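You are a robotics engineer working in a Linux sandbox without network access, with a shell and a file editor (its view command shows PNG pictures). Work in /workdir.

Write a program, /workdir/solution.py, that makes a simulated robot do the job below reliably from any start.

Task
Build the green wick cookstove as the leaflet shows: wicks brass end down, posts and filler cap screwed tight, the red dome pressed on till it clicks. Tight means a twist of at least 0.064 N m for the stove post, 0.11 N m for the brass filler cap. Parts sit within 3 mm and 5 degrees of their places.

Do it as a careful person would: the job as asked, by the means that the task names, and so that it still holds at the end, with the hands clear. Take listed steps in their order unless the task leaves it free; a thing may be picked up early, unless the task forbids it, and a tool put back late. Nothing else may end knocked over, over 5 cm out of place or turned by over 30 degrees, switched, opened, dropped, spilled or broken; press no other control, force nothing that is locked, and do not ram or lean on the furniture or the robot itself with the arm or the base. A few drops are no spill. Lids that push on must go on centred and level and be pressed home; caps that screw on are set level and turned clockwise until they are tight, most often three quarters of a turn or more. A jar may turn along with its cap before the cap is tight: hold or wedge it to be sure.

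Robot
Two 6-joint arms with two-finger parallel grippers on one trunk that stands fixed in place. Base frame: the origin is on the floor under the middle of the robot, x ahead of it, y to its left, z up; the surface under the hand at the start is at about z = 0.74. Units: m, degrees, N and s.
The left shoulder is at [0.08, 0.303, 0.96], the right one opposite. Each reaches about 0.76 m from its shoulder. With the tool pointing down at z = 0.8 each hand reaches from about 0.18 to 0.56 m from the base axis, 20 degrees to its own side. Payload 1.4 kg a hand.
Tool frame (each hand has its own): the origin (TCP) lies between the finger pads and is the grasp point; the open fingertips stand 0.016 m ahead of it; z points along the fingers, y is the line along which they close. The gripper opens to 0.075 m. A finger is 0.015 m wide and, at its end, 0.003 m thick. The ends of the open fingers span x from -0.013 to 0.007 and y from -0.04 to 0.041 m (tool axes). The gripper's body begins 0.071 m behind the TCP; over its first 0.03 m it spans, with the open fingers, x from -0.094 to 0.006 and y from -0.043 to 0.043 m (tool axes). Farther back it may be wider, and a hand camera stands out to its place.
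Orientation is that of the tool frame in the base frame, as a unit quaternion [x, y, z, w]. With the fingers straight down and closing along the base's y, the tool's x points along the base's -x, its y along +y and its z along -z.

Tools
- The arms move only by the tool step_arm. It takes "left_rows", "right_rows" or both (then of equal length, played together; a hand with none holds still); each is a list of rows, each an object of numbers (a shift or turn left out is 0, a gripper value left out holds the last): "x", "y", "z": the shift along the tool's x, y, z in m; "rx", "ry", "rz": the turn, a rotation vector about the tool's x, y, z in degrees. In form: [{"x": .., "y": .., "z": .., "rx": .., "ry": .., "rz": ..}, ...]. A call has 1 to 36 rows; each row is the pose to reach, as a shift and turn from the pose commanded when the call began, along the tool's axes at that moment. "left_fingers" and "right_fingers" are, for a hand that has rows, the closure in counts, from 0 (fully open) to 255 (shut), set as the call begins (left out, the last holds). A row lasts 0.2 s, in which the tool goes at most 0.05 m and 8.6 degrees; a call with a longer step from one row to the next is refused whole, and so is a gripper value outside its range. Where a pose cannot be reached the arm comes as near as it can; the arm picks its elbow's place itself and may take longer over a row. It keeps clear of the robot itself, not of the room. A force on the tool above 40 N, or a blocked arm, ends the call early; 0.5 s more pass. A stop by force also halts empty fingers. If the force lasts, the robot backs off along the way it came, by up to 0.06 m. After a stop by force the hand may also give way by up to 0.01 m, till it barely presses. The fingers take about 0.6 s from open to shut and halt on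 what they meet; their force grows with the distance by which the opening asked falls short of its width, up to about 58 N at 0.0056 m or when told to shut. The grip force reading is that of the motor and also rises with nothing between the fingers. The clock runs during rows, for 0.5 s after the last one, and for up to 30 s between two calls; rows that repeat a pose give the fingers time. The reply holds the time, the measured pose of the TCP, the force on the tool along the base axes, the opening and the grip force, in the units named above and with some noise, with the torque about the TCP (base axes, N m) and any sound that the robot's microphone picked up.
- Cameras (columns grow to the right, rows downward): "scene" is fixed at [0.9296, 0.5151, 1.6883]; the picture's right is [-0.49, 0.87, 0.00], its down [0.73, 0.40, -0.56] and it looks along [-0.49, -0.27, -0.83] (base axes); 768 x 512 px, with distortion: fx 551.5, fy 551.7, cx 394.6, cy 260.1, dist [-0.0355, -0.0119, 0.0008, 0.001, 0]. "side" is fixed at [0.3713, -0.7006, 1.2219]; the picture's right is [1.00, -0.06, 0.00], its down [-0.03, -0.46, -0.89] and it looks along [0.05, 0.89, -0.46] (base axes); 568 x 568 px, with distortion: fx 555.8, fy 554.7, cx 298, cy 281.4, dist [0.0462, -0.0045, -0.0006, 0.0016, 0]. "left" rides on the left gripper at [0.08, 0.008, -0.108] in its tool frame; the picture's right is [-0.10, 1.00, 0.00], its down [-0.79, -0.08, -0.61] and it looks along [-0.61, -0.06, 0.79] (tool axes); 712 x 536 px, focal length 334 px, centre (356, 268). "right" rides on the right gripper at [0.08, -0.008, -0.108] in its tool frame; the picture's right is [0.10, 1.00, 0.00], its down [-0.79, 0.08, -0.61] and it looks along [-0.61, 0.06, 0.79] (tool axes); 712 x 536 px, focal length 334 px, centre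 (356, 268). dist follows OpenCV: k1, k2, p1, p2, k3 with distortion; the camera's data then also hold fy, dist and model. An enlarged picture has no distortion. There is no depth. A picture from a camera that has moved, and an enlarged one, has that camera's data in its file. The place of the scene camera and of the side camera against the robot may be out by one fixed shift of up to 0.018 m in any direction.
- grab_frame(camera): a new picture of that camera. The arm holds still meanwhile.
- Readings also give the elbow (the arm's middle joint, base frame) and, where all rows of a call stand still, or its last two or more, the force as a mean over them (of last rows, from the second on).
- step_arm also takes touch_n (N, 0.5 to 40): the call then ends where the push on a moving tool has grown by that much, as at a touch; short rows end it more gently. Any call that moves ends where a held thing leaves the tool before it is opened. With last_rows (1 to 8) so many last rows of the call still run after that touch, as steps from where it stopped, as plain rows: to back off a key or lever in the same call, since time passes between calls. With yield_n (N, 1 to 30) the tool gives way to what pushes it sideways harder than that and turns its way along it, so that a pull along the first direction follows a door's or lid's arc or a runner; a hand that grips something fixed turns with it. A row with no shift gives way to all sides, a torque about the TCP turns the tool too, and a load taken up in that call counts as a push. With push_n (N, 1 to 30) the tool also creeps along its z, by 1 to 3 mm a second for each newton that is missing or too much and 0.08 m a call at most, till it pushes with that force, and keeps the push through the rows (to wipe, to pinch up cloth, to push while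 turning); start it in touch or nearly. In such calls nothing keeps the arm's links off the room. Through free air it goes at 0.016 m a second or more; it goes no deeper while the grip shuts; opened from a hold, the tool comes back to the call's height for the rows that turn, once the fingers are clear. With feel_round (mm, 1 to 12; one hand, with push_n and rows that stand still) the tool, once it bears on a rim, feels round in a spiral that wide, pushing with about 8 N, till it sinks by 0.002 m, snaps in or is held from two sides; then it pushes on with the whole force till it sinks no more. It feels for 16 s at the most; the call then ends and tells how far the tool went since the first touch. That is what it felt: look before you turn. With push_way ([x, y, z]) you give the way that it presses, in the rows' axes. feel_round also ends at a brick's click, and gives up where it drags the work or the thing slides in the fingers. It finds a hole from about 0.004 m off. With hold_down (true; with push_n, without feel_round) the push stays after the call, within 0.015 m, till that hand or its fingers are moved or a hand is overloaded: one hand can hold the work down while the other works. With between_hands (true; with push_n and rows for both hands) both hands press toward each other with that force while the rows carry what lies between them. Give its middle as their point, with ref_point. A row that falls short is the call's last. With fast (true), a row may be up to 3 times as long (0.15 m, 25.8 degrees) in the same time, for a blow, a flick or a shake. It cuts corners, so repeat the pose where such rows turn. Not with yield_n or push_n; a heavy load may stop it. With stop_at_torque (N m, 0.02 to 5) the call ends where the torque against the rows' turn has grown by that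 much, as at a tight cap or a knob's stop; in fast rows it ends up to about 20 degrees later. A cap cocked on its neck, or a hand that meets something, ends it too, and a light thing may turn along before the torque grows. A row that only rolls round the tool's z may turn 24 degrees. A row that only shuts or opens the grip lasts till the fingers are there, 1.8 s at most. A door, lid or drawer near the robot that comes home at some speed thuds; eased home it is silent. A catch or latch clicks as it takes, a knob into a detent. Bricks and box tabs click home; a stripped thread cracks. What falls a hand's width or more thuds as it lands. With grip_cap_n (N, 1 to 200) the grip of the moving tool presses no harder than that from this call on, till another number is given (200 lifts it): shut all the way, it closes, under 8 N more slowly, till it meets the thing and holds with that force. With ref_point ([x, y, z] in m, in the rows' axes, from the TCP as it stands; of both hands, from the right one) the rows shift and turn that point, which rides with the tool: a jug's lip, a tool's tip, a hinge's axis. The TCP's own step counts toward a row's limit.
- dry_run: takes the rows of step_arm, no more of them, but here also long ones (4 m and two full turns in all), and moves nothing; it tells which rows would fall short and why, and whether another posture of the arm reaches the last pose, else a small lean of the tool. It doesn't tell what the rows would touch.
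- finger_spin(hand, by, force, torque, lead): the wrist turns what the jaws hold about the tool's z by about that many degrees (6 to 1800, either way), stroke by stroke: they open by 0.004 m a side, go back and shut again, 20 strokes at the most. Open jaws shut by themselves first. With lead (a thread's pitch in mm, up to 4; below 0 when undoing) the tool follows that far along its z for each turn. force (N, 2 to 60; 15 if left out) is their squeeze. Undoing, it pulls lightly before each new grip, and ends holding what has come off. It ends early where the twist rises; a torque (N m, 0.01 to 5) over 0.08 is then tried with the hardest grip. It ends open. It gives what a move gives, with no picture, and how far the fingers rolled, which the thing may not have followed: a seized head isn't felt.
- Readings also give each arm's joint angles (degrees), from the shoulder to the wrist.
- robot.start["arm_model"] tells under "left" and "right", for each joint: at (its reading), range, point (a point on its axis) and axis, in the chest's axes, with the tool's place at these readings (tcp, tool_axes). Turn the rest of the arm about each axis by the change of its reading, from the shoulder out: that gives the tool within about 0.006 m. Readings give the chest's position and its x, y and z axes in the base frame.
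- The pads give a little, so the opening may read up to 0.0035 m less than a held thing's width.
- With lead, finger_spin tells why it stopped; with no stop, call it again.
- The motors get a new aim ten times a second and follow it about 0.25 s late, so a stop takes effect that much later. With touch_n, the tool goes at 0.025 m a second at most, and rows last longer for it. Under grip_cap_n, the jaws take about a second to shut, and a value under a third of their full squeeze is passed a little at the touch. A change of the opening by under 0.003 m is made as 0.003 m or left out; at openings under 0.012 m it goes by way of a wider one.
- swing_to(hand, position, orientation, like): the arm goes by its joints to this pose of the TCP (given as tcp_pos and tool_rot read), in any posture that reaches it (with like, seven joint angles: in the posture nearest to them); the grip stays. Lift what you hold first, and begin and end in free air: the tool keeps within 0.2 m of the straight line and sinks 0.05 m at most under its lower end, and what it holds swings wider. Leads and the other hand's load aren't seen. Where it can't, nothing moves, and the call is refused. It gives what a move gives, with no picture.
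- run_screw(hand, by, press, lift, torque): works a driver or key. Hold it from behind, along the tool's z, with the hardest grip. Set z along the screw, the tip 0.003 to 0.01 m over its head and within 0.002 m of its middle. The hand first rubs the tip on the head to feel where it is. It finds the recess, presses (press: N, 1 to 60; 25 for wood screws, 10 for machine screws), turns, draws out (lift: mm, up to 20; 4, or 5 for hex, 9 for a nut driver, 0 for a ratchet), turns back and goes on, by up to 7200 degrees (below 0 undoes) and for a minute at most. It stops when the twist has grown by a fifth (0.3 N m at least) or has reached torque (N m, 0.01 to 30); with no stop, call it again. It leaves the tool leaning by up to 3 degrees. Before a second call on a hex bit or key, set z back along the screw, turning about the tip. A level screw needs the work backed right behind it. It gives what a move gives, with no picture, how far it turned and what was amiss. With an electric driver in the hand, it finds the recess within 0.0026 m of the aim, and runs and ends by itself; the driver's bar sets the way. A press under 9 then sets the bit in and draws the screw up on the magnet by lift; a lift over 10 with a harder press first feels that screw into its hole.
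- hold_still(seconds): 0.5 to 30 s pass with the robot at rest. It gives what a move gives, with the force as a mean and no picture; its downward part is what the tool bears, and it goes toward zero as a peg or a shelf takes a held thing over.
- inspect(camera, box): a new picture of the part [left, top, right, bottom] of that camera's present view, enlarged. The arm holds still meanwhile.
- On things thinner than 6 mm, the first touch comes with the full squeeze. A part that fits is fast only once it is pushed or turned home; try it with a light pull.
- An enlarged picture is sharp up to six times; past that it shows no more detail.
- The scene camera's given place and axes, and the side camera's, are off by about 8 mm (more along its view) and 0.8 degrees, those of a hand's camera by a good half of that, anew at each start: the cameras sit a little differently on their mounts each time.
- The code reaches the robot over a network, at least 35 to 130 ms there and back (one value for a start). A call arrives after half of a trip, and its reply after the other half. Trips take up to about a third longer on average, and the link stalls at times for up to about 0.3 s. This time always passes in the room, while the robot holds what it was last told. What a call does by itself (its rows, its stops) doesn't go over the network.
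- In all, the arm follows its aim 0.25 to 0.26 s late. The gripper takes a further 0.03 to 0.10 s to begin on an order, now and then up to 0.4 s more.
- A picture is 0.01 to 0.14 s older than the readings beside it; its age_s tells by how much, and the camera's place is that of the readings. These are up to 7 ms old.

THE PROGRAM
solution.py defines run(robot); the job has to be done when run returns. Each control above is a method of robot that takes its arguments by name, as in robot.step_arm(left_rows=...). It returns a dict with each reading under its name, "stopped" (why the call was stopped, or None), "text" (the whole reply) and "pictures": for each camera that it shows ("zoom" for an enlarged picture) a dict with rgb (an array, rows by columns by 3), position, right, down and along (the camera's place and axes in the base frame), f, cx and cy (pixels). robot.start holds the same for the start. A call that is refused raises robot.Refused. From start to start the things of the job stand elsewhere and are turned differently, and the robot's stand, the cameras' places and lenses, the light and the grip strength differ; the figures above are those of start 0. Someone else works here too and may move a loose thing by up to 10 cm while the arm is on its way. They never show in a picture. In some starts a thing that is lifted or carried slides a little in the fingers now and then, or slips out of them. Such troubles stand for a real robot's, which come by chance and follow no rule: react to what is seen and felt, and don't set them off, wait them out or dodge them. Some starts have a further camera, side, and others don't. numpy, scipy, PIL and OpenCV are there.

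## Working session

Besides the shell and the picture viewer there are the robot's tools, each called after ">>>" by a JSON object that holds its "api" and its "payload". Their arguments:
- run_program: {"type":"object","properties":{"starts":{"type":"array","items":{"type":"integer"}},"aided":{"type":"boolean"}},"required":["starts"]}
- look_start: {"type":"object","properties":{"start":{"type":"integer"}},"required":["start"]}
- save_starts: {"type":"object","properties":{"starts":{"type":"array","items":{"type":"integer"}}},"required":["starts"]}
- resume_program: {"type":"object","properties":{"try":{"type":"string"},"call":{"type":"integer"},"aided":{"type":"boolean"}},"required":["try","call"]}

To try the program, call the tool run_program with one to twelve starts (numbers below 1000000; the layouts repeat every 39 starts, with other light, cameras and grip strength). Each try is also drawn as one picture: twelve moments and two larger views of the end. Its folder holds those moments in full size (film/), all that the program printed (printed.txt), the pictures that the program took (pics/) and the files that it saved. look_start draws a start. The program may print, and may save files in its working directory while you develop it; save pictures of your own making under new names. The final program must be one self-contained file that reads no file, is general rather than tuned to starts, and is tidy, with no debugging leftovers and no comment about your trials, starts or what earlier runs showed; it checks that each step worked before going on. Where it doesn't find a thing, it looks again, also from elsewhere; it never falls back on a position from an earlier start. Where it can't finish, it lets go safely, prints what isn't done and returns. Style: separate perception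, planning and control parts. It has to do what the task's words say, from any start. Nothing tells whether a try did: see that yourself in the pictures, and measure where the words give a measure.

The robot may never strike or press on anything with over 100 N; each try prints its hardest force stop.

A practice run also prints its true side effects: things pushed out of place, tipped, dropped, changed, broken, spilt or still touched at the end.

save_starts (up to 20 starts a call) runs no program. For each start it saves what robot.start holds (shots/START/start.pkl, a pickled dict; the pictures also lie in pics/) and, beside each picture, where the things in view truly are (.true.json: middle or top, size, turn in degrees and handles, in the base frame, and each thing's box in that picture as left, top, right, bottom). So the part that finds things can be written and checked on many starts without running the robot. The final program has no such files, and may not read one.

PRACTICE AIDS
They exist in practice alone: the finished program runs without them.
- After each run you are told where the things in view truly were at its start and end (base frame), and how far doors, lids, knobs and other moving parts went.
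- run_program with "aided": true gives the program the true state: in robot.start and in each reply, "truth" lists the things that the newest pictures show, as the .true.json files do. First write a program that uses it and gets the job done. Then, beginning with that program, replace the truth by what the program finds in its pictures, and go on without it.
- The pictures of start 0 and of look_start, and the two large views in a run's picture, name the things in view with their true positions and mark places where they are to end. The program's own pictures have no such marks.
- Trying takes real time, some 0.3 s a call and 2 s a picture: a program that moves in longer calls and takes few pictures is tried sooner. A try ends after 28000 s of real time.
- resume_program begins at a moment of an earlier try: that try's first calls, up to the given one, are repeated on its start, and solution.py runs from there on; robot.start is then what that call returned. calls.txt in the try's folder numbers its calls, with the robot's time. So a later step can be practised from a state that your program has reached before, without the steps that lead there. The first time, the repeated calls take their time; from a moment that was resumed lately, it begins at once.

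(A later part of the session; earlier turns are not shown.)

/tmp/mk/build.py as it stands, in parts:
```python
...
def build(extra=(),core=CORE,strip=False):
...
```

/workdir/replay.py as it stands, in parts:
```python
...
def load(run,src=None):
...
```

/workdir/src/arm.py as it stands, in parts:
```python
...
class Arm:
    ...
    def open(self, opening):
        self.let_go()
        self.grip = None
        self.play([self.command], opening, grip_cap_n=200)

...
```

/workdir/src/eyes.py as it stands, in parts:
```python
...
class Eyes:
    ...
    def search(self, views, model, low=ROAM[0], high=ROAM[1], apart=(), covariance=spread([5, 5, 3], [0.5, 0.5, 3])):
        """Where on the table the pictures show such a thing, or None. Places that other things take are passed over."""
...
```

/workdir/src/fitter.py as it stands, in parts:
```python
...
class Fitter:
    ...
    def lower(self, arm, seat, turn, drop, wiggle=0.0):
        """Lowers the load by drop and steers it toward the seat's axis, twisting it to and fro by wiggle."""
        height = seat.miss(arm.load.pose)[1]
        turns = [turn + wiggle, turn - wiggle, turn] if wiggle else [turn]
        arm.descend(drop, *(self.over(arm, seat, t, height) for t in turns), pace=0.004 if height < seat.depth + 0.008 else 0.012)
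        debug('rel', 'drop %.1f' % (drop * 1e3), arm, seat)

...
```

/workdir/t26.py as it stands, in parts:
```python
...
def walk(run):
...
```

>>> {"api": "run_program", "payload": {"starts": [187,182]}}

```text
start 187: the program ran to its end; ended at 1730 s after 1307 calls; force stops 0; side effects: none; picture: runs/040_start187/film.png
truly, at the start (base frame, m): green stove tank middle [0.679, 0.152, 0.792], turned -11.0 degrees; stove wick middle [0.512, 0.444, 0.783], turned -101.0 degrees; stove wick middle [0.505, 0.408, 0.783], turned -101.0 degrees; stove wick middle [0.498, 0.373, 0.783], turned -101.0 degrees; stove wick middle [0.491, 0.338, 0.783], turned -101.0 degrees; stove wick middle [0.551, 0.436, 0.783], turned -101.0 degrees; stove wick middle [0.544, 0.401, 0.783], turned -101.0 degrees; stove wick middle [0.537, 0.365, 0.783], turned -101.0 degrees; stove wick middle [0.53, 0.33, 0.783], turned -101.0 degrees; inner burner sleeve middle [0.635, 0.523, 0.772], turned -4.0 degrees; outer burner sleeve middle [0.742, 0.589, 0.78], turned 82.0 degrees; green heat shield middle [0.681, 0.386, 0.787], turned 147.0 degrees; flame spreader middle [0.467, 0.191, 0.754], turned -14.0 degrees; black pot ring middle [0.745, -0.197, 0.752], turned 108.0 degrees; stove post middle [0.51, -0.141, 0.826], turned -95.0 degrees; stove post middle [0.506, -0.185, 0.826], turned -95.0 degrees
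truly, at the end (base frame, m): green stove tank middle [0.515, 0.152, 0.792], turned -31.0 degrees; stove wick middle [0.521, 0.189, 0.83], turned -149.0 degrees; stove wick middle [0.544, 0.174, 0.83], turned -108.0 degrees; stove wick middle [0.537, 0.123, 0.83], turned -131.0 degrees; stove wick middle [0.552, 0.147, 0.83], turned -121.0 degrees; stove wick middle [0.479, 0.158, 0.83], turned -130.0 degrees; stove wick middle [0.494, 0.182, 0.83], turned -112.0 degrees; stove wick middle [0.485, 0.13, 0.83], turned -129.0 degrees; stove wick middle [0.51, 0.116, 0.83], turned -121.0 degrees; inner burner sleeve middle [0.515, 0.153, 0.867], turned -45.0 degrees; outer burner sleeve middle [0.515, 0.153, 0.875], turned 22.0 degrees; green heat shield middle [0.514, 0.152, 0.882], turned 117.0 degrees; flame spreader middle [0.514, 0.153, 0.906], turned -13.0 degrees; black pot ring middle [0.515, 0.153, 0.95], turned -151.0 degrees; stove post middle [0.427, 0.153, 0.873], turned -61.0 degrees; stove post middle [0.558, 0.076, 0.873], turned -71.0 degrees

start 182: the program ran to its end; ended at 1601 s after 1103 calls; force stops 0; side effects: none; picture: runs/040_start182/film.png
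truly, at the start (base frame, m): green stove tank middle [0.542, 0.201, 0.792], turned -88.0 degrees; stove wick middle [0.475, 0.478, 0.783], turned -114.0 degrees; stove wick middle [0.46, 0.445, 0.783], turned -114.0 degrees; stove wick middle [0.446, 0.412, 0.783], turned -114.0 degrees; stove wick middle [0.431, 0.379, 0.783], turned -114.0 degrees; stove wick middle [0.512, 0.461, 0.783], turned -114.0 degrees; stove wick middle [0.497, 0.428, 0.783], turned -114.0 degrees; stove wick middle [0.482, 0.396, 0.783], turned -114.0 degrees; stove wick middle [0.467, 0.363, 0.783], turned -114.0 degrees; inner burner sleeve middle [0.388, 0.584, 0.772], turned 174.0 degrees; outer burner sleeve middle [0.592, 0.628, 0.78], turned 71.0 degrees; green heat shield middle [0.654, 0.424, 0.787], turned -16.0 degrees; flame spreader middle [0.352, 0.213, 0.754], turned -100.0 degrees; black pot ring middle [0.648, -0.096, 0.752], turned 6.0 degrees; stove post middle [0.412, -0.071, 0.826], turned -109.0 degrees; stove post middle [0.397, -0.114, 0.826], turned -109.0 degrees
truly, at the end (base frame, m): green stove tank middle [0.428, 0.102, 0.792], turned -51.0 degrees; stove wick middle [0.392, 0.092, 0.83], turned -171.0 degrees; stove wick middle [0.41, 0.07, 0.83], turned -162.0 degrees; stove wick middle [0.439, 0.067, 0.83], turned -172.0 degrees; stove wick middle [0.46, 0.085, 0.83], turned -151.0 degrees; stove wick middle [0.396, 0.12, 0.83], turned -163.0 degrees; stove wick middle [0.418, 0.137, 0.83], turned -155.0 degrees; stove wick middle [0.445, 0.134, 0.83], turned -171.0 degrees; stove wick middle [0.464, 0.113, 0.83], turned -132.0 degrees; inner burner sleeve middle [0.428, 0.103, 0.867], turned 104.0 degrees; outer burner sleeve middle [0.429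, 0.103, 0.875], turned 5.0 degrees; green heat shield middle [0.428, 0.102, 0.882], turned -61.0 degrees; flame spreader middle [0.428, 0.102, 0.906], turned -111.0 degrees; black pot ring middle [0.427, 0.104, 0.95], turned 69.0 degrees; stove post middle [0.442, 0.015, 0.873], turned -99.0 degrees; stove post middle [0.345, 0.134, 0.873], turned -71.0 degrees
```

```bash
cd /workdir; python rep.py runs/040_start187 | cut -c1-260; python rep.py runs/040_start182 | cut -c1-260
```

```text
(no output)
```

View /workdir/runs/040_start187/film.png

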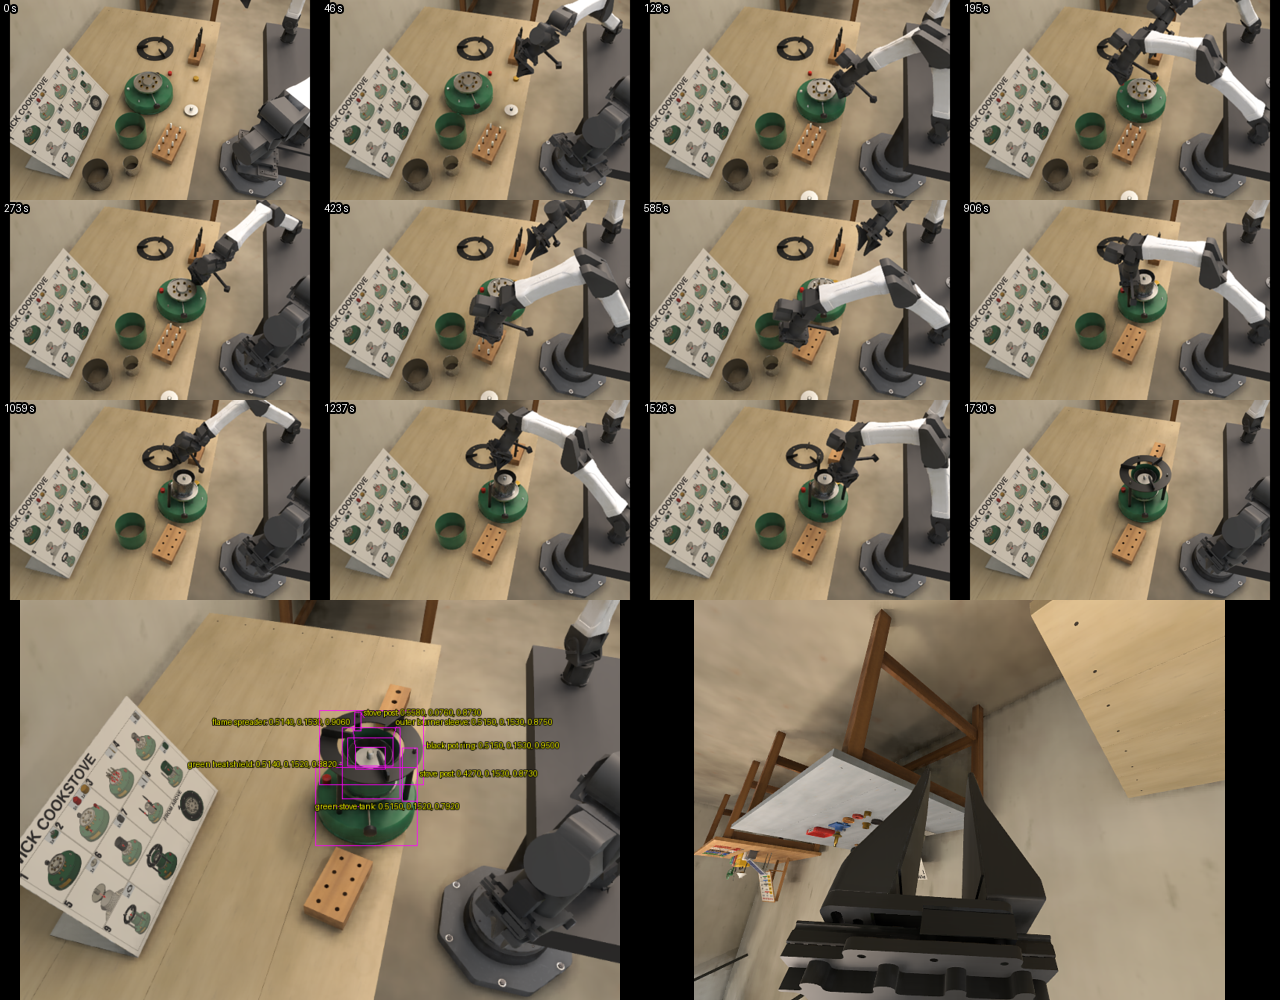

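```bash
cd /workdir && cat rep.py | head -30; python rep.py 040 | cut -c1-300
```

```text
import sys,re,glob
# compact report of runs: python rep.py 029 ...
for run in sys.argv[1:]:
    for d in sorted(glob.glob(f'runs/{run}*')):
        print('==',d,open(d+'/printed.txt').read()[-300:].strip()); line=''; scr=''; low={}
        for l in open(d+'/dev.txt'):
            m=re.match(r'\[(\d+) \d+ \d+\] (.*)',l)
            if not m: continue
            n,r=m.groups()
            if r.startswith('PLAN'): line+=' |%s %s'%(n,r[5:].replace('right','R').replace('left','L'))
            elif r.startswith('obs'):
                k=re.match(r'obs (.*) f\d+ ([\d.-]+)/\S+ n(\d+)',r)
                if float(k[2])<.5 and int(k[3])>25: line+=' ?%s:%s'%(k[1].split()[-2][:3]+k[1].split()[-1][0],k[2][1:])
            elif r.startswith('twists'): scr=scr[-24:]+r[7:]
            elif r.startswith('screwed'): last=r
            elif r.startswith('SEATED'):
                v=re.findall(r'-?\d+\.?\d*',r)
                line+=' -> %s'%' '.join('%.1f'%float(x) for x in v)+('' if 'True' in r else ' UNSEEN')
                if scr: line+=' '+last+scr; scr=''
                if 'wick' not in r or len(line)>200: print(line); line=''
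            elif re.match('TROUBLE|WIDE|TWIST|STOPPED|FOUND|NO R|TOW|STAGE|HOP|SLID|LYING|HAND|EXC',r): line+=' [%s %s]'%(n,r[:150].replace('array',''))
        print(line)
== runs/040_start182 
 [32 STAGE flame spreader [0.36 0.3 ]] |32 flame spreader L 0.09 16 -20 -> 0.1 0.8 0.2
 [60 STAGE red dome [0.36 0.48]] |60 red dome L 0.39 16 -30 -> 0.9 0.6 0.2
 [88 STAGE filler cap [ 0.48 -0.18]] |88 filler cap R 0.43 16 40 -> 0.6 0.0 0.3
 [119 TOW tank left [  0. -92.] 19 [(([0.54, 0.2 ]), -88), (([0.43, 0.1 ]), -49)]] [138 FOUND AGAIN tank [428.55 101.77 740.  ] [0. 0. 1.] [427.49  98.87]] [138 TOWED [ 0.09 -0.48  0.    0.    0.   -0.45] [0.43 0.1 ] -50] |138 red dome L 1.52 16 30 -> 0.1 -0.0 0.1
 |175 filler cap R 0.5 16 20 -> 0.2 4.1 0.4
 [210 TWIST filler cap right 44 0.02 120 ] -> 0.6 0.5 0.2 screwed 777 [0.63 0.67 0.2 ][0.04][][0.17 0.2  0.27][0.33 0.19 0.18]
 |274 wick L 0.29 16 6 -> 0.2 -0.0 0.1 |305 wick L 0.4 20 16 -> 0.6 -0.0 0.2 |332 wick L 0.41 16 6 -> 0.5 0.0 0.4 |362 wick L 0.48 16 16 -> 0.5 0.0 0.1 |392 wick L 0.49 16 16 -> 0.4 -0.0 0.2 |421 wick L 0.32 20 26 -> 0.2 -0.1 0.2
 |450 wick L 0.32 16 16 -> 0.4 0.0 0.5 |479 wick L 0.26 16 16 -> 0.2 -0.0 0.5 |510 inner sleeve L 0.06 16 40 -> 0.9 0.1 0.6
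 |540 flame spreader L 0.12 16 0 -> 1.1 -0.6 0.1
 |568 outer sleeve L 2.71 44 20 -> 1.8 -0.6 0.2
 [598 TOW pot ring right [-81.  47.] 31 [(([ 0.65, -0.09]), 6), (([ 0.6 , -0.09]), 10)]] [614 FOUND AGAIN pot ring [612.32 -70.85 740.  ] [0. 0. 1.] [610.02 -69.81]] [614 TOWED [13.03 15.7   0.    0.    0.   11.21] [ 0.61 -0.07] 21] [614 TOW pot ring right [-81.  47.] 19 [(([ 0.61, -0.07]), 21), (([
 [692 TWIST post left 14 0.1 120 ] -> 0.4 -0.8 0.2 screwed 1106 [ 0.39 -0.86  0.29][0.01][0.01][0.02][0.09][0.15 0.21 0.12]
 |777 post R 0.45 24 21 -> 0.4 2.6 0.0
 [822 TWIST post left 14 0.1 120 ] -> 0.4 -0.7 0.1 screwed 1104 [ 0.46 -0.71  0.08][0.01][0.02][0.03][0.12][0.11 0.19 0.11]
 |904 post R 0.21 20 31 -> 0.2 2.2 0.1
 [940 TWIST post left 14 0.1 120 ] -> 0.4 -0.8 0.0 screwed 1132 [ 0.42 -1.35  0.04]2][0.08][0.14 0.12 0.13][0.16 0.19 0.12]
 |1036 heat shield L 2.02 40 0 -> 0.8 -0.5 0.4
 |1069 pot ring R 2.11 28 -29 -> 0.9 -0.8 0.1

== runs/040_start187 
 [33 STAGE flame spreader [0.47 0.6 ]] |33 flame spreader L 0.12 16 -20 -> 0.4 0.4 0.3
 [60 TOW tank left [-76. -44.] 27 [(([0.68, 0.15]), -12), (([0.52, 0.15]), -31)]] [77 FOUND AGAIN tank [523.06 157.5  740.  ] [0. 0. 1.] [525.08 155.67]] [77 TOWED [3.65 8.1  0.   0.   0.   1.86] [0.52 0.16] -29] [77 STAGE red dome [ 0.47 -0.06]] |77 red dome R 2.2 40 20 -> 2.0 -0.2 0.4
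 |109 red dome L 2.55 28 -40 -> 0.1 -0.2 0.5
 |146 filler cap R 0.93 28 30 -> 0.6 4.4 0.4
 [182 TWIST filler cap right 44 0.02 120 ] ?capR:.47 -> 0.0 0.6 0.1 screwed 777 [0.1  0.91 0.05]6][0.12][0.18 0.32 0.39][0.32 0.21 0.22]
 |244 wick L 0.45 24 -1 -> 0.4 -0.1 0.1 |272 wick L 0.44 20 9 -> 0.6 -0.2 0.2 |303 wick L 0.51 20 9 -> 0.7 -0.2 0.2 |334 wick L 0.52 20 -1 -> 0.3 -0.1 0.2 |363 wick L 0.44 16 19 -> 0.0 -0.1 0.2 |393 wick L 0.32 16 9 -> 0.4 -0.1 0.2
 |423 wick L 0.37 20 9 -> 0.3 -0.1 0.1 |454 wick L 0.3 20 19 -> 0.4 -0.0 0.3 |484 inner sleeve L 1.21 32 20 -> 1.2 -0.1 0.5
 |517 flame spreader L 0.19 20 40 -> 1.1 -0.6 0.1
 [547 STAGE outer sleeve [0.53 0.54]] |547 outer sleeve L 9.14 68 40 -> 1.2 0.6 0.3
 |586 outer sleeve L 0.57 24 20 [597 WIDE outer sleeve 0.48] -> 1.6 -0.4 0.2
 [619 STAGE post [0.43 0.15]] |619 post R 1.68 36 16 -> 0.4 2.7 0.1
 |667 post L 0.24 20 -21 -> 0.4 2.9 0.1
 [711 TWIST post left 19 0.1 120 ] -> 0.3 -0.1 0.1 screwed 1134 [0.3  0.59 0.19][0.05][][0.11 0.15 0.18][0.14 0.25 0.19]
 [816 TOW pot ring right [81. 47.] 47 [(([ 0.74, -0.19]), 108), (([ 0.66, -0.16]), 103)]] [833 FOUND AGAIN pot ring [ 692.62 -130.08  740.  ] [0. 0. 1.] [ 690.43 -128.23]] [833 TOWED [ 17.57 -36.55   0.     0.     0.   144.42] [ 0.69 -0.13] -113] [833 TOW pot ring left [ -0. -94.] 47 [(([ 0.69, -0.1
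 |899 post L 0.59 28 -21 -> 0.4 2.4 0.1
 [938 TWIST post left 34 0.1 110 ] -> 0.4 -0.7 0.1 screwed 1123 [0.42 0.   0.04]6][0.01][0.34 0.26 0.23][0.18 0.23 0.24]
 [1032 TOW pot ring left [ -0. -94.] 51 [(([ 0.68, -0.15]), -124), (([ 0.67, -0.15]), -120)]] [1047 FOUND AGAIN pot ring [ 675.61 -148.4   740.  ] [0. 0. 1.] [ 674.16 -149.71]] [1047 TOWED [-1.68  2.03  0.    0.    0.   -0.55] [ 0.68 -0.15] -121] |1047 post R 1.37 36 15 -> 0.4 2.6 0.0
 [1098 TWIST post left 14 0.1 120 ] -> 0.6 -0.8 0.1 screwed 1104 [ 0.59 -1.21  0.16][0.06][0.02][0.03][0.15][0.05 0.25 0.15]
 |1179 heat shield L 2.04 40 0 -> 0.4 -0.5 0.3
 [1213 TOW pot ring right [ -0. -94.] 31 [(([ 0.68, -0.15]), -121), (([ 0.68, -0.22]), -64)]] [1234 FOUND AGAIN pot ring [ 677.07 -202.19  740.  ] [0. 0. 1.] [ 677.2  -205.11]] [1234 TOWED [-17.07   5.29   0.     0.     0.   131.72] [ 0.68 -0.2 ] 67] [1234 TOW pot ring right [-81.  47.] 23 [(([ 0.68
```

```bash
cd /workdir && python rep.py 040_start187 | tail -3 | cut -c280-900; grep -h "TOW\|HANDOVER" runs/040_start187/dev.txt | cut -c1-170; grep -oh "heard[^']*" runs/040_*/dev.txt | sort | uniq -c; cat runs/040_*/printed.txt; python - <<'E'
import pickle,collections,re
for r in ('187','182'):
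    log=pickle.load(open(f'/workdir/runs/040_start{r}/log.pkl','rb')); c=collections.Counter(); fm=0
    for n,k,rep,p in log:
        if n=='note': continue
        c[n]+=1
        for l in rep.get('text','').split('\n'):
            if 'heard' in l or 'stop' in l.lower(): c[re.sub(r'[\d.]+','#',l)[:110]]+=1
        for s in ('left','right'):
            if s+'_wrist_force' in rep: fm=max(fm,sum(v*v for v in rep[s+'_wrist_force'])**.5)
    print(r,dict(c),fm)
E
```

```text
1.  47.] 23 [(([ 0.68, -0.2 ]), 67), (([ 0.67, -0.2 ]), 60)]] [1250 FOUND AGAIN pot ring [ 673.4  -201.88  740.  ] [0. 0. 1.] [ 674.34 -199.92]] [1250 TOWED [ 0.16 -5.87  0.    0.    0.    0.33] [ 0.67 -0.2 ] 60] [1250 TOW pot ring right [-81.  47.] 23 [(([ 0.67, -0.2 ]), 60), (([ 0.67, -0.21]), 63)]] [1264 FOUND AGAIN pot ring [ 670.11 -206.12  740.  ] [0. 0. 1.] [ 670.72 -207.86]] [1264 TOWED [ 2.68 -1.    0.    0.    0.   -0.14] [ 0.67 -0.21] 63] |1264 pot ring R 3.24 44 33 -> 1.0 -0.6 0.0

[60 41 197] TOW tank left [-76. -44.] 27 [(array([0.68, 0.15]), -12), (array([0.52, 0.15]), -31)]
[77 44 244] TOWED [3.65 8.1  0.   0.   0.   1.86] [0.52 0.16] -29
[816 156 2020] TOW pot ring right [81. 47.] 47 [(array([ 0.74, -0.19]), 108), (array([ 0.66, -0.16]), 103)]
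[833 166 2082] TOWED [ 17.57 -36.55   0.     0.     0.   144.42] [ 0.69 -0.13] -113
[833 167 2082] TOW pot ring left [ -0. -94.] 47 [(array([ 0.69, -0.13]), -113), (array([ 0.68, -0.13]), -111)]
[852 170 2128] TOWED [ 22.07   2.09   0.     0.     0.   -12.27] [ 0.68 -0.15] -124
[1032 192 2719] TOW pot ring left [ -0. -94.] 51 [(array([ 0.68, -0.15]), -124), (array([ 0.67, -0.15]), -120)]
[1047 195 2754] TOWED [-1.68  2.03  0.    0.    0.   -0.55] [ 0.68 -0.15] -121
[1213 229 3309] TOW pot ring right [ -0. -94.] 31 [(array([ 0.68, -0.15]), -121), (array([ 0.68, -0.22]), -64)]
[1234 231 3351] TOWED [-17.07   5.29   0.     0.     0.   131.72] [ 0.68 -0.2 ] 67
[1234 231 3352] TOW pot ring right [-81.  47.] 23 [(array([ 0.68, -0.2 ]), 67), (array([ 0.67, -0.2 ]), 60)]
[1250 232 3383] TOWED [ 0.16 -5.87  0.    0.    0.    0.33] [ 0.67 -0.2 ] 60
[1250 233 3383] TOW pot ring right [-81.  47.] 23 [(array([ 0.67, -0.2 ]), 60), (array([ 0.67, -0.21]), 63)]
[1264 234 3407] TOWED [ 2.68 -1.    0.    0.    0.   -0.14] [ 0.67 -0.21] 63
      2 heard: snap
187 {'step_arm': 961, 'grab_frame': 58, 'inspect': 288, 'heard: snap': 1, 'stopped in row # (right hand): the torque grew by the amount asked; the commanded pose is now the measured one': 2, 'stopped in row # (left hand): the torque grew by the amount asked; the commanded pose is now the measured one': 6} 23.595550427993835
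182 {'step_arm': 803, 'grab_frame': 50, 'inspect': 250, 'heard: snap': 1, 'stopped in row # (right hand): the torque grew by the amount asked; the commanded pose is now the measured one': 3, 'stopped in row # (left hand): the torque grew by the amount asked; the commanded pose is now the measured one': 4} 21.691703483129213
```

```bash
cd /workdir && cat build.py; cat src/kin.py src/room.py
```

```text
import sys,re,os
CORE=[n for n in 'head kin shapes parts vision belief finding room planning staging arm eyes work fitter job'.split() if os.path.exists(f'src/{n}.py')]
PARTS=dict(kin="Geometry",vision="Perception",room="Planning",arm="Control")
def build(extra=(),core=CORE,strip=False):
    imports=[]; body=[]; head=''
    for n in list(core)+list(extra):
        s=open(f'src/{n}.py').read()
        if n=='head': head=s; continue
        keep=[]
        for l in s.split('\n'):
            if re.match(r'from \w+ import \*',l): continue
            if re.match(r'(import |from \S+ import )',l):
                if l not in imports: imports.append(l)
                continue
            keep.append(l)
        if not extra and strip: keep=[l for l in keep if not l.strip().startswith('debug(')]
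        title=PARTS.get(n)
        body.append(('# %s %s\n\n'%(title,'-'*(117-len(title))) if title else '')+'\n'.join(keep).strip('\n'))
    imports.sort(key=lambda l:(l.startswith('from'),l))
    return head+'\n'.join(imports)+'\n\n\n'+'\n\n\n'.join(body)+'\n'
if __name__=='__main__':
    open('solution.py','w').write(build(sys.argv[1:],strip=True)); os.system('python -m py_compile solution.py && wc -l solution.py')
import numpy as np
from scipy.spatial.transform import Rotation

UP = np.array([0.0, 0.0, 1.0])
CAMERA, CAMERA_PITCH = np.array([0.0798, 0.0, -0.1077]), 37.73


def unit(v):
    v = np.asarray(v, float)
    return v / np.linalg.norm(v)


def rot(vector):
    """Rotation matrix of a rotation vector in radians."""
    x, y, z = vector
    angle = np.sqrt(x * x + y * y + z * z)
    k = np.array([[0.0, -z, y], [z, 0.0, -x], [-y, x, 0.0]])
    if angle < 1e-9:
        return np.eye(3) + k
    return np.eye(3) + np.sin(angle) / angle * k + (1 - np.cos(angle)) / angle ** 2 * (k @ k)


def rotvec(matrix):
    return Rotation.from_matrix(matrix).as_rotvec()


def rot_z(degrees):
    return rot([0, 0, np.radians(degrees)])


def pose(position=(0, 0, 0), axes=None):
    t = np.eye(4)
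    t[:3, 3] = position
    if axes is not None:
        t[:3, :3] = axes
    return t


def inv(t):
    return pose(-t[:3, :3].T @ t[:3, 3], t[:3, :3].T)


def apply(t, points):
    return np.asarray(points, float) @ t[:3, :3].T + t[:3, 3]


def blend(a, b, share):
    return pose(a[:3, 3] + share * (b[:3, 3] - a[:3, 3]), a[:3, :3] @ rot(share * rotvec(a[:3, :3].T @ b[:3, :3])))


def raised(t, height):
    return pose(height * UP) @ t


def bearing(vector):
    return np.degrees(np.arctan2(vector[1], vector[0]))


def wrap(degrees):
    return (degrees + 180.0) % 360.0 - 180.0


def tool_axes(heading, lean):
    """Jaws level, fingers leaning from straight down toward the compass heading (degrees)."""
    s, c = np.sin(np.radians(lean)), np.cos(np.radians(lean))
    return rot_z(heading) @ np.array([[-c, 0, s], [0, 1, 0], [-s, 0, -c]])


class Kinematics:
    """One arm. Angles in degrees: swing, shoulder, elbow, wrist pitch, wrist yaw, roll."""
    UPPER, FORE, FORE_SIDE, WRIST, HAND, CRANK, SHOULDER = 0.264, 0.245, 0.06, 0.074, 0.1663, 0.044, 0.02
    LOW = np.array([-148.0, -88.0, 2.0, -88.0, -88.0, -118.0])
    HIGH = np.array([148.0, 118.0, 175.0, 88.0, 88.0, 118.0])

    def __init__(self, side):
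        self.sign = 1.0 if side == 'left' else -1.0
        self.base = np.array([0.06, 0.3 * self.sign, 0.96])
        self.tilt = pose(self.base, rot(np.radians([0.3 * self.sign, -0.78, 0]))) @ pose(-self.base)

    def camera_mount(self):
        axes = rot_z(5.59 * self.sign) @ rot([0, -np.radians(CAMERA_PITCH), 0]) @ rot_z(90)
        return pose(CAMERA + (0, 0.0078 * self.sign, 0), axes)

    def from_readings(self, a):
        return np.array([-self.sign * a[0], a[1], a[3], a[4], self.sign * (a[5] - 90.0), self.sign * a[6]])

    def frames(self, q):
        """Points and axes of the six joints, and the tool's pose."""
        q = np.radians(q)
        r = rot([0, 0, q[0]])
        points, axes = [self.base], [UP]
        p = self.base + r @ [self.SHOULDER, 0, 0]
        for angle, link in ((q[1], (0, 0, self.UPPER)), (q[2], (-self.FORE_SIDE, 0, self.FORE)), (q[3], (0, 0, self.WRIST))):
            points.append(p)
            axes.append(r[:, 1])
            r = r @ rot([0, angle, 0])
            p = p + r @ link
        points.append(p)
        axes.append(-r[:, 0])
        r = r @ rot([-q[4], 0, 0])
        points.append(p)
        axes.append(-r[:, 2])
        r = r @ rot([0, 0, -q[5]])
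        return np.array(points), np.array(axes), pose(p + r @ [self.CRANK, 0, self.HAND], r)

    def forward(self, q):
        return self.frames(q)[2]

    def rates(self, q):
        """How the tool moves and turns with each joint (rows), for a radian."""
        points, axes, t = self.frames(q)
        return np.c_[np.cross(axes, t[:3, 3] - points), axes]

    def shifting(self, q):
        """The joints' turns that shift the tool along each of the base's axes (columns), for a metre. They stay finite at full stretch."""
        rates = self.rates(q)
        return np.degrees(rates @ np.linalg.inv(rates.T @ rates + 1e-4 * np.eye(6)))[:, :3]

    def inverse(self, t):
        """Joint angles for a tool pose, and the slack left in the arm's stretch (m, below 0: out of reach)."""
        r = t[:3, :3]
        w = t[:3, 3] - r @ [self.CRANK, 0, self.HAND] - self.base
        swing = np.arctan2(w[1], w[0])
        r = rot([0, 0, -swing]) @ r
        yaw = np.arcsin(np.clip(r[1, 2], -1, 1))
        pitch = np.arctan2(r[0, 2], r[2, 2]) % (2 * np.pi)
        rest = (rot([0, pitch, 0]) @ rot([-yaw, 0, 0])).T @ r
        roll = -np.arctan2(rest[1, 0], rest[0, 0])
        out = np.hypot(w[0], w[1]) - self.SHOULDER - self.WRIST * np.sin(pitch)
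        high = w[2] - self.WRIST * np.cos(pitch)
        fore, span = np.hypot(self.FORE, self.FORE_SIDE), np.hypot(out, high)
        bend = np.arccos(np.clip((span ** 2 - self.UPPER ** 2 - fore ** 2) / (2 * self.UPPER * fore), -1, 1))
        shoulder = np.arctan2(out, high) - np.arctan2(fore * np.sin(bend), self.UPPER + fore * np.cos(bend))
        elbow = bend + np.arctan2(self.FORE_SIDE, self.FORE)
        return np.degrees([swing, shoulder, elbow, pitch - shoulder - elbow, yaw, roll]), self.UPPER + fore - span
from finding import *
import itertools


def balls_along(corners, radius, gap):
    """Balls (x, y, z, radius) along a chain of corners, all in mm."""
    corners = np.array(corners, float)
    points = [np.linspace(a, b, int(np.linalg.norm(b - a) / gap) + 2) for a, b in zip(corners, corners[1:])]
    return np.c_[np.concatenate(points), np.full(sum(map(len, points)), radius)] * MM


@lru_cache(maxsize=None)
def finger_balls(width):
    """Balls that outline the fingers, in the tool's axes, for an opening in whole mm."""
    chains = [([(7, 0, -13), (7, 0, 16), (-5, 0, 16), (-15, 0, 6), (-28, 0, -13)], 3), ([(7, 6.5, -13), (7, 2, 16), (-5, 2, 16), (-28, 4, -13)], 3),
              ([(7, 0, -13), (7, 0, -66)], 7), ([(7, 6.5, -13), (7, 16, -35), (7, 34, -66)], 7),
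              ([(-28, 2, -13), (-36, 2, -25), (-80, 5, -66)], 7), ([(-10, 6, -13), (-20, 13, -35), (-45, 28, -66)], 7)]
    one = np.concatenate([balls_along(corners, 0, gap) for corners, gap in chains]) + [0, width * MM / 2, 0, 0]
    return np.r_[one, one * [1, -1, 1, 1]]


def body_balls():
    """Balls that outline the gripper's rail, motor and camera, in the tool's axes."""
    chains = [balls_along([(-2, -62, z), (-2, 62, z), (-86, 45, z), (-86, -45, z), (-2, -62, z)], 9, 12) for z in (-74, -93)]
    chains += [balls_along([(-44, 0, -95), (-44, 0, -170)], 34, 20), balls_along([(-10, 0, -128), (80, 0, -128)], 12, 14)]
    return np.concatenate(chains + [balls_along([(90, -8, -121), (90, 8, -121)], 24, 20)])


BODY_BALLS = body_balls()
TRUNK = [bulk(0, 820, 895, (35, 0), half=(125, 425)), bulk(45, 895, 1800, (-40, 0))] + [bulk(62, 895, 1020, (60, y)) for y in (-300, 300)]


def carry_balls(t, balls):
    return np.c_[apply(t, balls[:, :3]), balls[:, 3]]


@lru_cache(maxsize=None)
def skin(model):
    """Balls that outline a thing, in its own axes."""
    rings = []
    for x, y, half_x, half_y, _, radius, low, high, turn in model.bulks:
        count = 4 * int(radius / 0.0064 + 1)
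        around = np.array([polar(1, a) for a in (np.arange(count) + 0.5) * 360 / count])
        outline = (around * radius + np.sign(around) * (half_x, half_y)) @ rot([0, 0, turn])[:2, :2].T + (x, y)
        rings += [np.c_[outline, np.full(len(outline), z), np.zeros(len(outline))] for z in np.linspace(low, high, int((high - low) / 0.02) + 2)]
    return np.concatenate(rings)


def outline(thing):
    return apply(thing.pose, skin(thing.model)[:, :3])


def arm_balls(kin, t, width):
    """Balls that outline the hand, the wrist and the forearm when the tool is at t."""
    elbow, pitch, yaw = kin.frames(kin.inverse(t)[0])[0][2:5]
    links = np.r_[np.linspace(elbow, pitch, 7), np.linspace(pitch, yaw, 3)]
    return np.r_[carry_balls(t, np.r_[finger_balls(int(np.ceil(width / MM))), BODY_BALLS]), np.c_[links, np.full(len(links), 0.045)]]


def arm_bulks(kin, t, width):
    """The room that is left to an arm: some way round it, and all above it."""
    return np.array([bulk(17 + 1.3 * r, z - r - 30, 2e3, (x, y)) for x, y, z, r in arm_balls(kin, t, width)[::5] / MM])


def bulks_at(model, t):
    """The room that a thing takes at pose t."""
    if t[2, 2] < 0.9:
        (x, y, z), axis, radius = apply(t, model.middle) / MM, t[:3, :3] @ model.middle / MM, model.radius / MM
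        return bulk(radius, z - abs(axis[2]) - radius, z + abs(axis[2]) + radius, (x, y), half=(np.hypot(*axis[:2]), 0), turn=bearing(axis))[None]
    bulks = model.bulks.copy()
    bulks[:, :2] = apply(t, np.c_[bulks[:, :2], np.zeros(len(bulks))])[:, :2]
    bulks[:, 6:8] += t[2, 3]
    bulks[:, 8] += np.radians(bearing(t[:3, 0]))
    return bulks


def gaps(bulks, balls):
    """The distance from each ball to the nearest of the bulks."""
    x, y, half_x, half_y, bore, radius, floor, top, turn = bulks.T[:, :, None]
    dx, dy, c, s = balls[:, 0] - x, balls[:, 1] - y, np.cos(turn), np.sin(turn)
    out = np.hypot(np.maximum(np.abs(c * dx + s * dy) - half_x, 0), np.maximum(np.abs(c * dy - s * dx) - half_y, 0))
    side, over = np.maximum(out - radius, bore - out), np.maximum(floor - balls[:, 2], balls[:, 2] - top)
    distance = np.hypot(np.maximum(side, 0), np.maximum(over, 0)) + np.minimum(np.maximum(side, over), 0)
    return distance.min(axis=0, initial=1.0) - balls[:, 3]


class Room:
    """The table and whatever stands on it."""
    FAR = 0.05

    def __init__(self, many):
        self.bulks = np.concatenate([np.zeros((0, 9))] + list(many))
        self.extent = np.hypot(self.bulks[:, 2], self.bulks[:, 3]) + self.bulks[:, 5]

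    def plus(self, *many):
        return Room([self.bulks, *many])

    def clearance(self, balls, table=True):
        low, high = (balls[:, :3] - balls[:, 3:]).min(axis=0) - self.FAR, (balls[:, :3] + balls[:, 3:]).max(axis=0) + self.FAR
        near = np.all((self.bulks[:, :2] + self.extent[:, None] > low[:2]) & (self.bulks[:, :2] - self.extent[:, None] < high[:2]), axis=1)
        least = min(self.FAR, low[2] + self.FAR - TABLE) if table else self.FAR
        bulks = self.bulks[near & (self.bulks[:, 7] > low[2])]
        return gaps(bulks, balls[balls[:, 2] - balls[:, 3] < bulks[:, 7].max(initial=0) + self.FAR]).min(initial=least)


class Mover:
    """An arm as the planner sees it: its opening and the balls of what it carries, in the tool's axes."""
    CRUISE = 0.125

    def __init__(self, tool, width, load=None):
        self.tool, self.kin, self.width, self.load = tool, tool.kin, width, load

    def stretch(self, t, margin=3.0):
        """How much more the arm could stretch at this pose (m); below 0 where it cannot take the pose."""
        (q, slack), camera = self.kin.inverse(t), apply(t, CAMERA)
        clear_of_trunk = np.linalg.norm((camera - self.kin.base)[:2]) > 0.1 + margin / 100 and camera[0] > 0.09 + margin / 50
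        if slack < 0 or not clear_of_trunk:
            return -1.0
        read, read_slack = self.kin.inverse(pose(-self.tool.shift) @ t)
        read -= self.tool.lasting
        inside = np.all(np.minimum(q + 2, read) > self.kin.LOW + margin) and np.all(np.maximum(q - 2, read) < self.kin.HIGH - margin)
        return slack - 1.6 * max(0.0, slack - read_slack) if inside and abs(q[0]) < 100 and q[2] < 150 else -1.0

    def clearance(self, room, t):
        least = room.clearance(arm_balls(self.kin, t, self.width))
        return least if self.load is None else min(least, room.clearance(carry_balls(t, self.load)))

    def passes(self, room, poses, gap, slack=0.001):
        return all(self.stretch(t) > slack for t in poses) and all(self.clearance(room, t) > gap for t in poses)

    def sweep(self, a, b):
        """Poses from a to b that swing round the shoulder."""
        spoke_a, spoke_b = a[:3, 3] - self.kin.base, b[:3, 3] - self.kin.base
        about = lambda degrees: pose(self.kin.base) @ pose(axes=rot_z(degrees)) @ pose(-self.kin.base)
        swing = wrap(bearing(spoke_b) - bearing(spoke_a))
        back = about(-swing) @ b
        count = int(max(np.linalg.norm(spoke_b - spoke_a) / 0.02, np.degrees(np.linalg.norm(offset(a, back)[3:])) / 5)) + 1
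        return [about(swing * share) @ blend(a, back, share) for share in np.arange(1, count + 1) / count]

    def drawn_in(self, t, height, pull):
        """The pose lifted to that height and drawn toward the shoulder, at least by pull and as far as reach demands."""
        inward = unit((self.kin.base - t[:3, 3]) * [1, 1, 0])
        poses = [pose(inward * d) @ raised(t, max(0.0, height - t[2, 3])) for d in pull + np.arange(0, 0.2, 0.01)]
        t = next((p for p in poses if self.kin.inverse(p)[1] > 0.008 + max(0.0, 1.6 * inward @ self.tool.shift)), poses[0])
        bent = max(0.0, self.tool.reading(t)[3] - 78) * (self.load is None)
        return t @ pose(axes=rot([0, -np.radians(bent), 0]))

    def column(self, t, height):
        """The highest pose within reach straight above t, up to that height."""
        rises = itertools.takewhile(lambda h: self.stretch(raised(t, h), 1.0) > 0.003, np.arange(0.005, height - t[2, 3], 0.005))
        return raised(t, max(rises, default=0.0))

    def way_out(self, room, t, height):
        """Poses that lead the open fingers up to that height, and backward as far as reach demands and the room allows."""
        back, poses = pose(0.01 * unit(t[:3, 0] * [1, 1, 0])), [self.column(t, height)]
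        while poses[-1][2, 3] < height - 0.008 and len(poses) < 8 and self.passes(room, [back @ poses[-1]], 3 * MM):
            poses.append(self.column(back @ poses[-1], height))
        return poses

    def through(self, stops):
        return [t for a, b in zip(stops, stops[1:]) if not np.allclose(a, b) for t in self.sweep(a, b)] or stops[-1:]

    def detour(self, start, goal, free):
        """Grows trees of random moves from both ends till a free move joins them. Returns the poses on that way, or None."""
        random, trees = np.random.default_rng(0), ([[start]], [[goal]])
        for k in range(900):
            near, far = trees[k % 2], trees[1 - k % 2]
            path = near[random.integers(len(near))]
            shift, (turn, nod) = random.normal([0, 0, 0.015], 0.04), random.normal(0, [14, 0.12])
            t = pose(path[-1][:3, 3] + shift, rot_z(turn) @ path[-1][:3, :3] @ rot([0, nod, 0]))
            if free(self.sweep(path[-1], t)):
                near.append(path + [t])
                other = min(far, key=lambda p: np.linalg.norm((p[-1] - t)[:3, 3]))
                if free(self.sweep(t, other[-1])):
                    rest, stops = (near[-1] + other[::-1])[::-1 if k % 2 else 1][1:], [start]
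                    while rest:
                        far = next((i for i in range(len(rest) - 1, 0, -1) if free(self.sweep(stops[-1], rest[i]))), 0)
                        stops, rest = stops + [rest[far]], rest[far + 1:]
                    return self.through(stops)
        return None

    def route(self, room, start, goal, wander=False):
        """Poses that lead from start to goal clear of everything, or None: up, across and down, or else by any detour."""
        ends = [(t[:3, 3], self.clearance(room, t)) for t in (start, goal)]
        if ends[1][1] <= 0 or self.stretch(goal, 0) <= 0:
            return None

        def free(poses, gap):
            needed = lambda t: min(gap, *(least - 0.001 + 0.1 * np.linalg.norm(t[:3, 3] - at) for at, least in ends))
            return all(self.stretch(t, 0) > 0 for t in poses) and all(self.clearance(room, t) >= needed(t) for t in poses)

        if wander:
            return self.detour(start, goal, lambda poses: free(poses, 0.005))
        heights = min(start[2, 3], goal[2, 3]) + np.arange(0, 0.32, 0.03)
        if np.linalg.norm((goal - start)[:2, 3]) > 0.06:
            cruise = TABLE + self.CRUISE + (0 if self.load is None else -np.min(self.load[:, :3] @ goal[2, :3]))
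            heights = sorted(heights, key=lambda h: h - cruise if h > cruise else 1 + cruise - h)
        for gap, pull, height in itertools.product((0.015, 0.007), (0.0, 0.06, 0.14), heights):
            poses = self.through([start, self.column(start, height), self.drawn_in(start, height, pull),
                                  self.drawn_in(goal, height, pull), self.column(goal, height), goal])
            if free(poses, gap):
                return poses
        return None

    def vantages(self, room, point, distance, lean=25, veer=0):
        """Tool poses whose camera shows the point in front of the fingers, those nearest to the wish first."""
        toward = bearing(point - self.kin.base)
        wishes = itertools.product(distance * np.array([1, 1.2, 1.45, 1.8, 2.3]), range(-5, 66, 10), range(-90, 91, 15), (20, 12, 28))
        cost = lambda w: abs(np.log(w[0] / distance)) * 3 + abs(w[1] - lean) / 25 + abs(w[2] - veer) / 35 + abs(w[3] - 20) / 12
        for far, leaning, veering, early in sorted(wishes, key=cost):
            axes = tool_axes(toward + veering, leaning)
            ray = tool_axes(toward + veering, leaning + CAMERA_PITCH - early)[:, 2]
            t = pose(point - far * ray - axes @ CAMERA, axes)
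            if self.passes(room, [t], 0.025, 0.006):
                yield t
```

```bash
cd /workdir && cat > lint.py <<'E'
import ast,re,collections,sys
from build import build
s=build(strip=True); t=ast.parse(s)
words=collections.Counter(re.findall(r'\w+',re.sub(r'""".*?"""','',s,flags=re.S)))
for n in ast.walk(t):
    if isinstance(n,(ast.FunctionDef,ast.ClassDef)) and words[n.name]<2 and not n.name.startswith('__'): print('unused',n.name)
    if isinstance(n,ast.FunctionDef):
        st={x.id for x in ast.walk(n) if isinstance(x,ast.Name) and isinstance(x.ctx,ast.Store)}|{a.arg for a in n.args.args}
        ld={x.id for x in ast.walk(n) if isinstance(x,ast.Name) and isinstance(x.ctx,ast.Load)}
        u=st-ld-{'_','self'}
        if u: print('unused in',n.name,u)
for n in t.body:
    for x in ast.walk(n) if isinstance(n,(ast.Assign,ast.Import,ast.ImportFrom)) else []:
        nm=x.id if isinstance(x,ast.Name) and isinstance(x.ctx,ast.Store) else (x.asname or x.name) if isinstance(x,ast.alias) else None
        if nm and words[nm]<2: print('unused global',nm)
for a in {x.attr for x in ast.walk(t) if isinstance(x,ast.Attribute) and isinstance(x.ctx,ast.Store)}:
    if words[a]<2: print('unused attr',a)
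L=s.split('\n'); print(len(L),'lines; >140:',sum(len(l)>140 for l in L),'>150:',sum(len(l)>150 for l in L))
for l in L:
    if len(l)>148: print(len(l),l.strip()[:100])
print([l for l in L if 'debug' in l or re.search(r'\bU\b',l)])
E
python lint.py; sed -n 1,94p src/vision.py
```

```text
unused in edges {'eye'}
unused in hides {'eye'}
unused plus
unused in ring_effort {'turns'}
unused in learn_arm {'score'}
unused in tighten {'cost'}
2673 lines; >140: 23 >150: 7
152 best = max((refine(picture, solids, start, 2 * covariance, others, blur, t) for start in starts), ke
151 return sum(layer(normal + turn)[j:j + len(ys) - 2 * pad, i:i + len(xs) - 2 * pad] for (i, j), normal
154 options = [(((lean - self.BEST_LEAN) / 18) ** 2 + self.strain(part @ hold, 0.03), hold) for lean in 
169 holds = sorted(((cost, side, hold) for side, reach in reaches(small).items() for cost, hold in reach
153 costs = (around[side].strain(t @ hold, 0) + around[side].crowding(t @ hold, 0.03, tow.grip.opening) 
159 [self.best(side, hold, [tipped(self.model, spot + 0.002 * UP, heading, tilt) for spot in self.spots[
164 rated = [(score * likeness ** 0.5, score, t) for likeness, start, view in offers[:5] for score, t in
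[]
from shapes import *
import cv2
from scipy.linalg import block_diag

GOOD_FIT, FAIR_FIT = 0.5, 0.35


class Picture:
    """A picture without distortion, and the camera's place as the robot gave it."""

    def __init__(self, data):
        rgb = np.asarray(data['rgb'])
        self.f, self.centre = data['f'], np.array([data['cx'], data['cy']], float)
        if 'dist' in data:
            k = np.array([[self.f, 0, data['cx'] - 0.5], [0, data.get('fy', self.f), data['cy'] - 0.5], [0, 0, 1]])
            square = k.copy()
            square[1, 1] = self.f
            rgb = cv2.undistort(rgb, k, np.array(data['dist'], float), None, square)
        self.rgb = rgb
        self.size = np.array(rgb.shape[1::-1])
        self.smooth = cv2.GaussianBlur(rgb.astype(np.float32), (0, 0), 0.6)
        u, _, v = np.linalg.svd(np.array([data['right'], data['down'], data['along']]).T)
        self.given = pose(data['position'], u @ v)

    def pixels(self, points):
        """Where points, given in the camera's axes, show."""
        return points[..., :2] / np.maximum(points[..., 2:], 1e-3) * self.f + self.centre

    def rays(self, pixels):
        xy = (np.asarray(pixels, float) - self.centre) / self.f
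        return np.concatenate([xy, np.ones(xy.shape[:-1] + (1,))], axis=-1)

    def inside(self, pixels, margin=3):
        return np.all((pixels > margin) & (pixels < self.size - margin), axis=-1)

    def sample(self, pixels, image=None):
        image = self.smooth if image is None else image
        flat = (pixels - 0.5).astype(np.float32).reshape(-1, 2)
        padded = np.concatenate([flat, np.zeros((-len(flat) % 512 + 512, 2), np.float32)]).reshape(-1, 512, 2)
        values = cv2.remap(image, padded, None, cv2.INTER_LINEAR, borderMode=cv2.BORDER_REPLICATE)
        return values.reshape((-1,) + image.shape[2:])[:len(flat)].reshape(pixels.shape[:-1] + image.shape[2:])

    def normals(self, edges):
        """The edges' normals in the picture, pointing out of the thing."""
        at = self.pixels(edges.point)
        along, out = (self.pixels(edges.point + 1e-4 * v) - at for v in (edges.along, edges.out))
        normal = along[:, ::-1] * [1, -1] / (np.linalg.norm(along, axis=1)[:, None] + 1e-12)
        return normal * np.where(np.sum(normal * out, axis=1) < 0, -1, 1)[:, None]

    def contrast(self, edges, reach):
        """How strongly the picture steps at each whole pixel along each edge's normal. Steps count for more in the dark."""
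        at, normal = self.pixels(edges.point), self.normals(edges)
        spots = at[:, None] + np.arange(-reach - 2, reach + 3)[None, :, None] * normal[:, None]
        along = (normal[:, ::-1] * [1, -1])[:, None]
        colour = sum(self.sample(spots + k * along) for k in (-1.2, 0, 1.2)) / 3
        inward = (colour[:, :-2] - colour[:, 2:]) / 2 * np.sqrt(np.maximum(1, 90 / (colour[:, 1:-1].mean(axis=2, keepdims=True) + 15)))
        grey = inward.mean(axis=2, keepdims=True)
        size = np.sqrt(np.sum(grey ** 2 + 4 * (inward - grey) ** 2, axis=2) / 3)
        wrong_way = np.sum(inward * edges.step[:, None], axis=2) < 0
        return np.where(wrong_way, 4 * size / (size + 12), size) * self.inside(spots[:, 1:-1], 2)


def visible_edges(picture, solids, t, others=(), gap=6.0):
    """The edges of a thing at pose t (camera's axes) that nothing hides, in the camera's axes."""
    eye = inv(t)[:3, 3]
    edges = Edges.join(e for s in solids for e in s.edges(eye, gap * np.linalg.norm(eye) / picture.f)).moved(t)
    edges = edges[(edges.point[:, 2] > 0.02) & picture.inside(picture.pixels(edges.point))]
    return edges[~hidden_by([(solids, t)] + list(others), np.zeros(3), edges.point)]


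def nudge(t, step):
    """The pose shifted and turned along its own axes."""
    return t @ pose(step[:3], rot(step[3:]))


def offset(a, b):
    """The step that nudges pose a to pose b."""
    d = inv(a) @ b
    return np.r_[d[:3, 3], rotvec(d[:3, :3])]


def spread(shift, turn):
    """Covariance of a pose from standard deviations in mm and degrees."""
    return np.diag(np.r_[np.broadcast_to(shift, 3) * MM, np.radians(np.broadcast_to(turn, 3))] ** 2)


def carry(t):
    """Matrix that turns a step of the frame t into the same step of the frame that t is given in."""
    r, (x, y, z) = t[:3, :3], t[:3, 3]
    return np.block([[r, np.array([[0, -z, y], [z, 0, -x], [-y, x, 0]]) @ r], [np.zeros((3, 3)), r]])


def edge_rates(picture, edges, normal, t):
    """How many pixels each edge point moves along its normal for each unit of a step of the pose t."""
```

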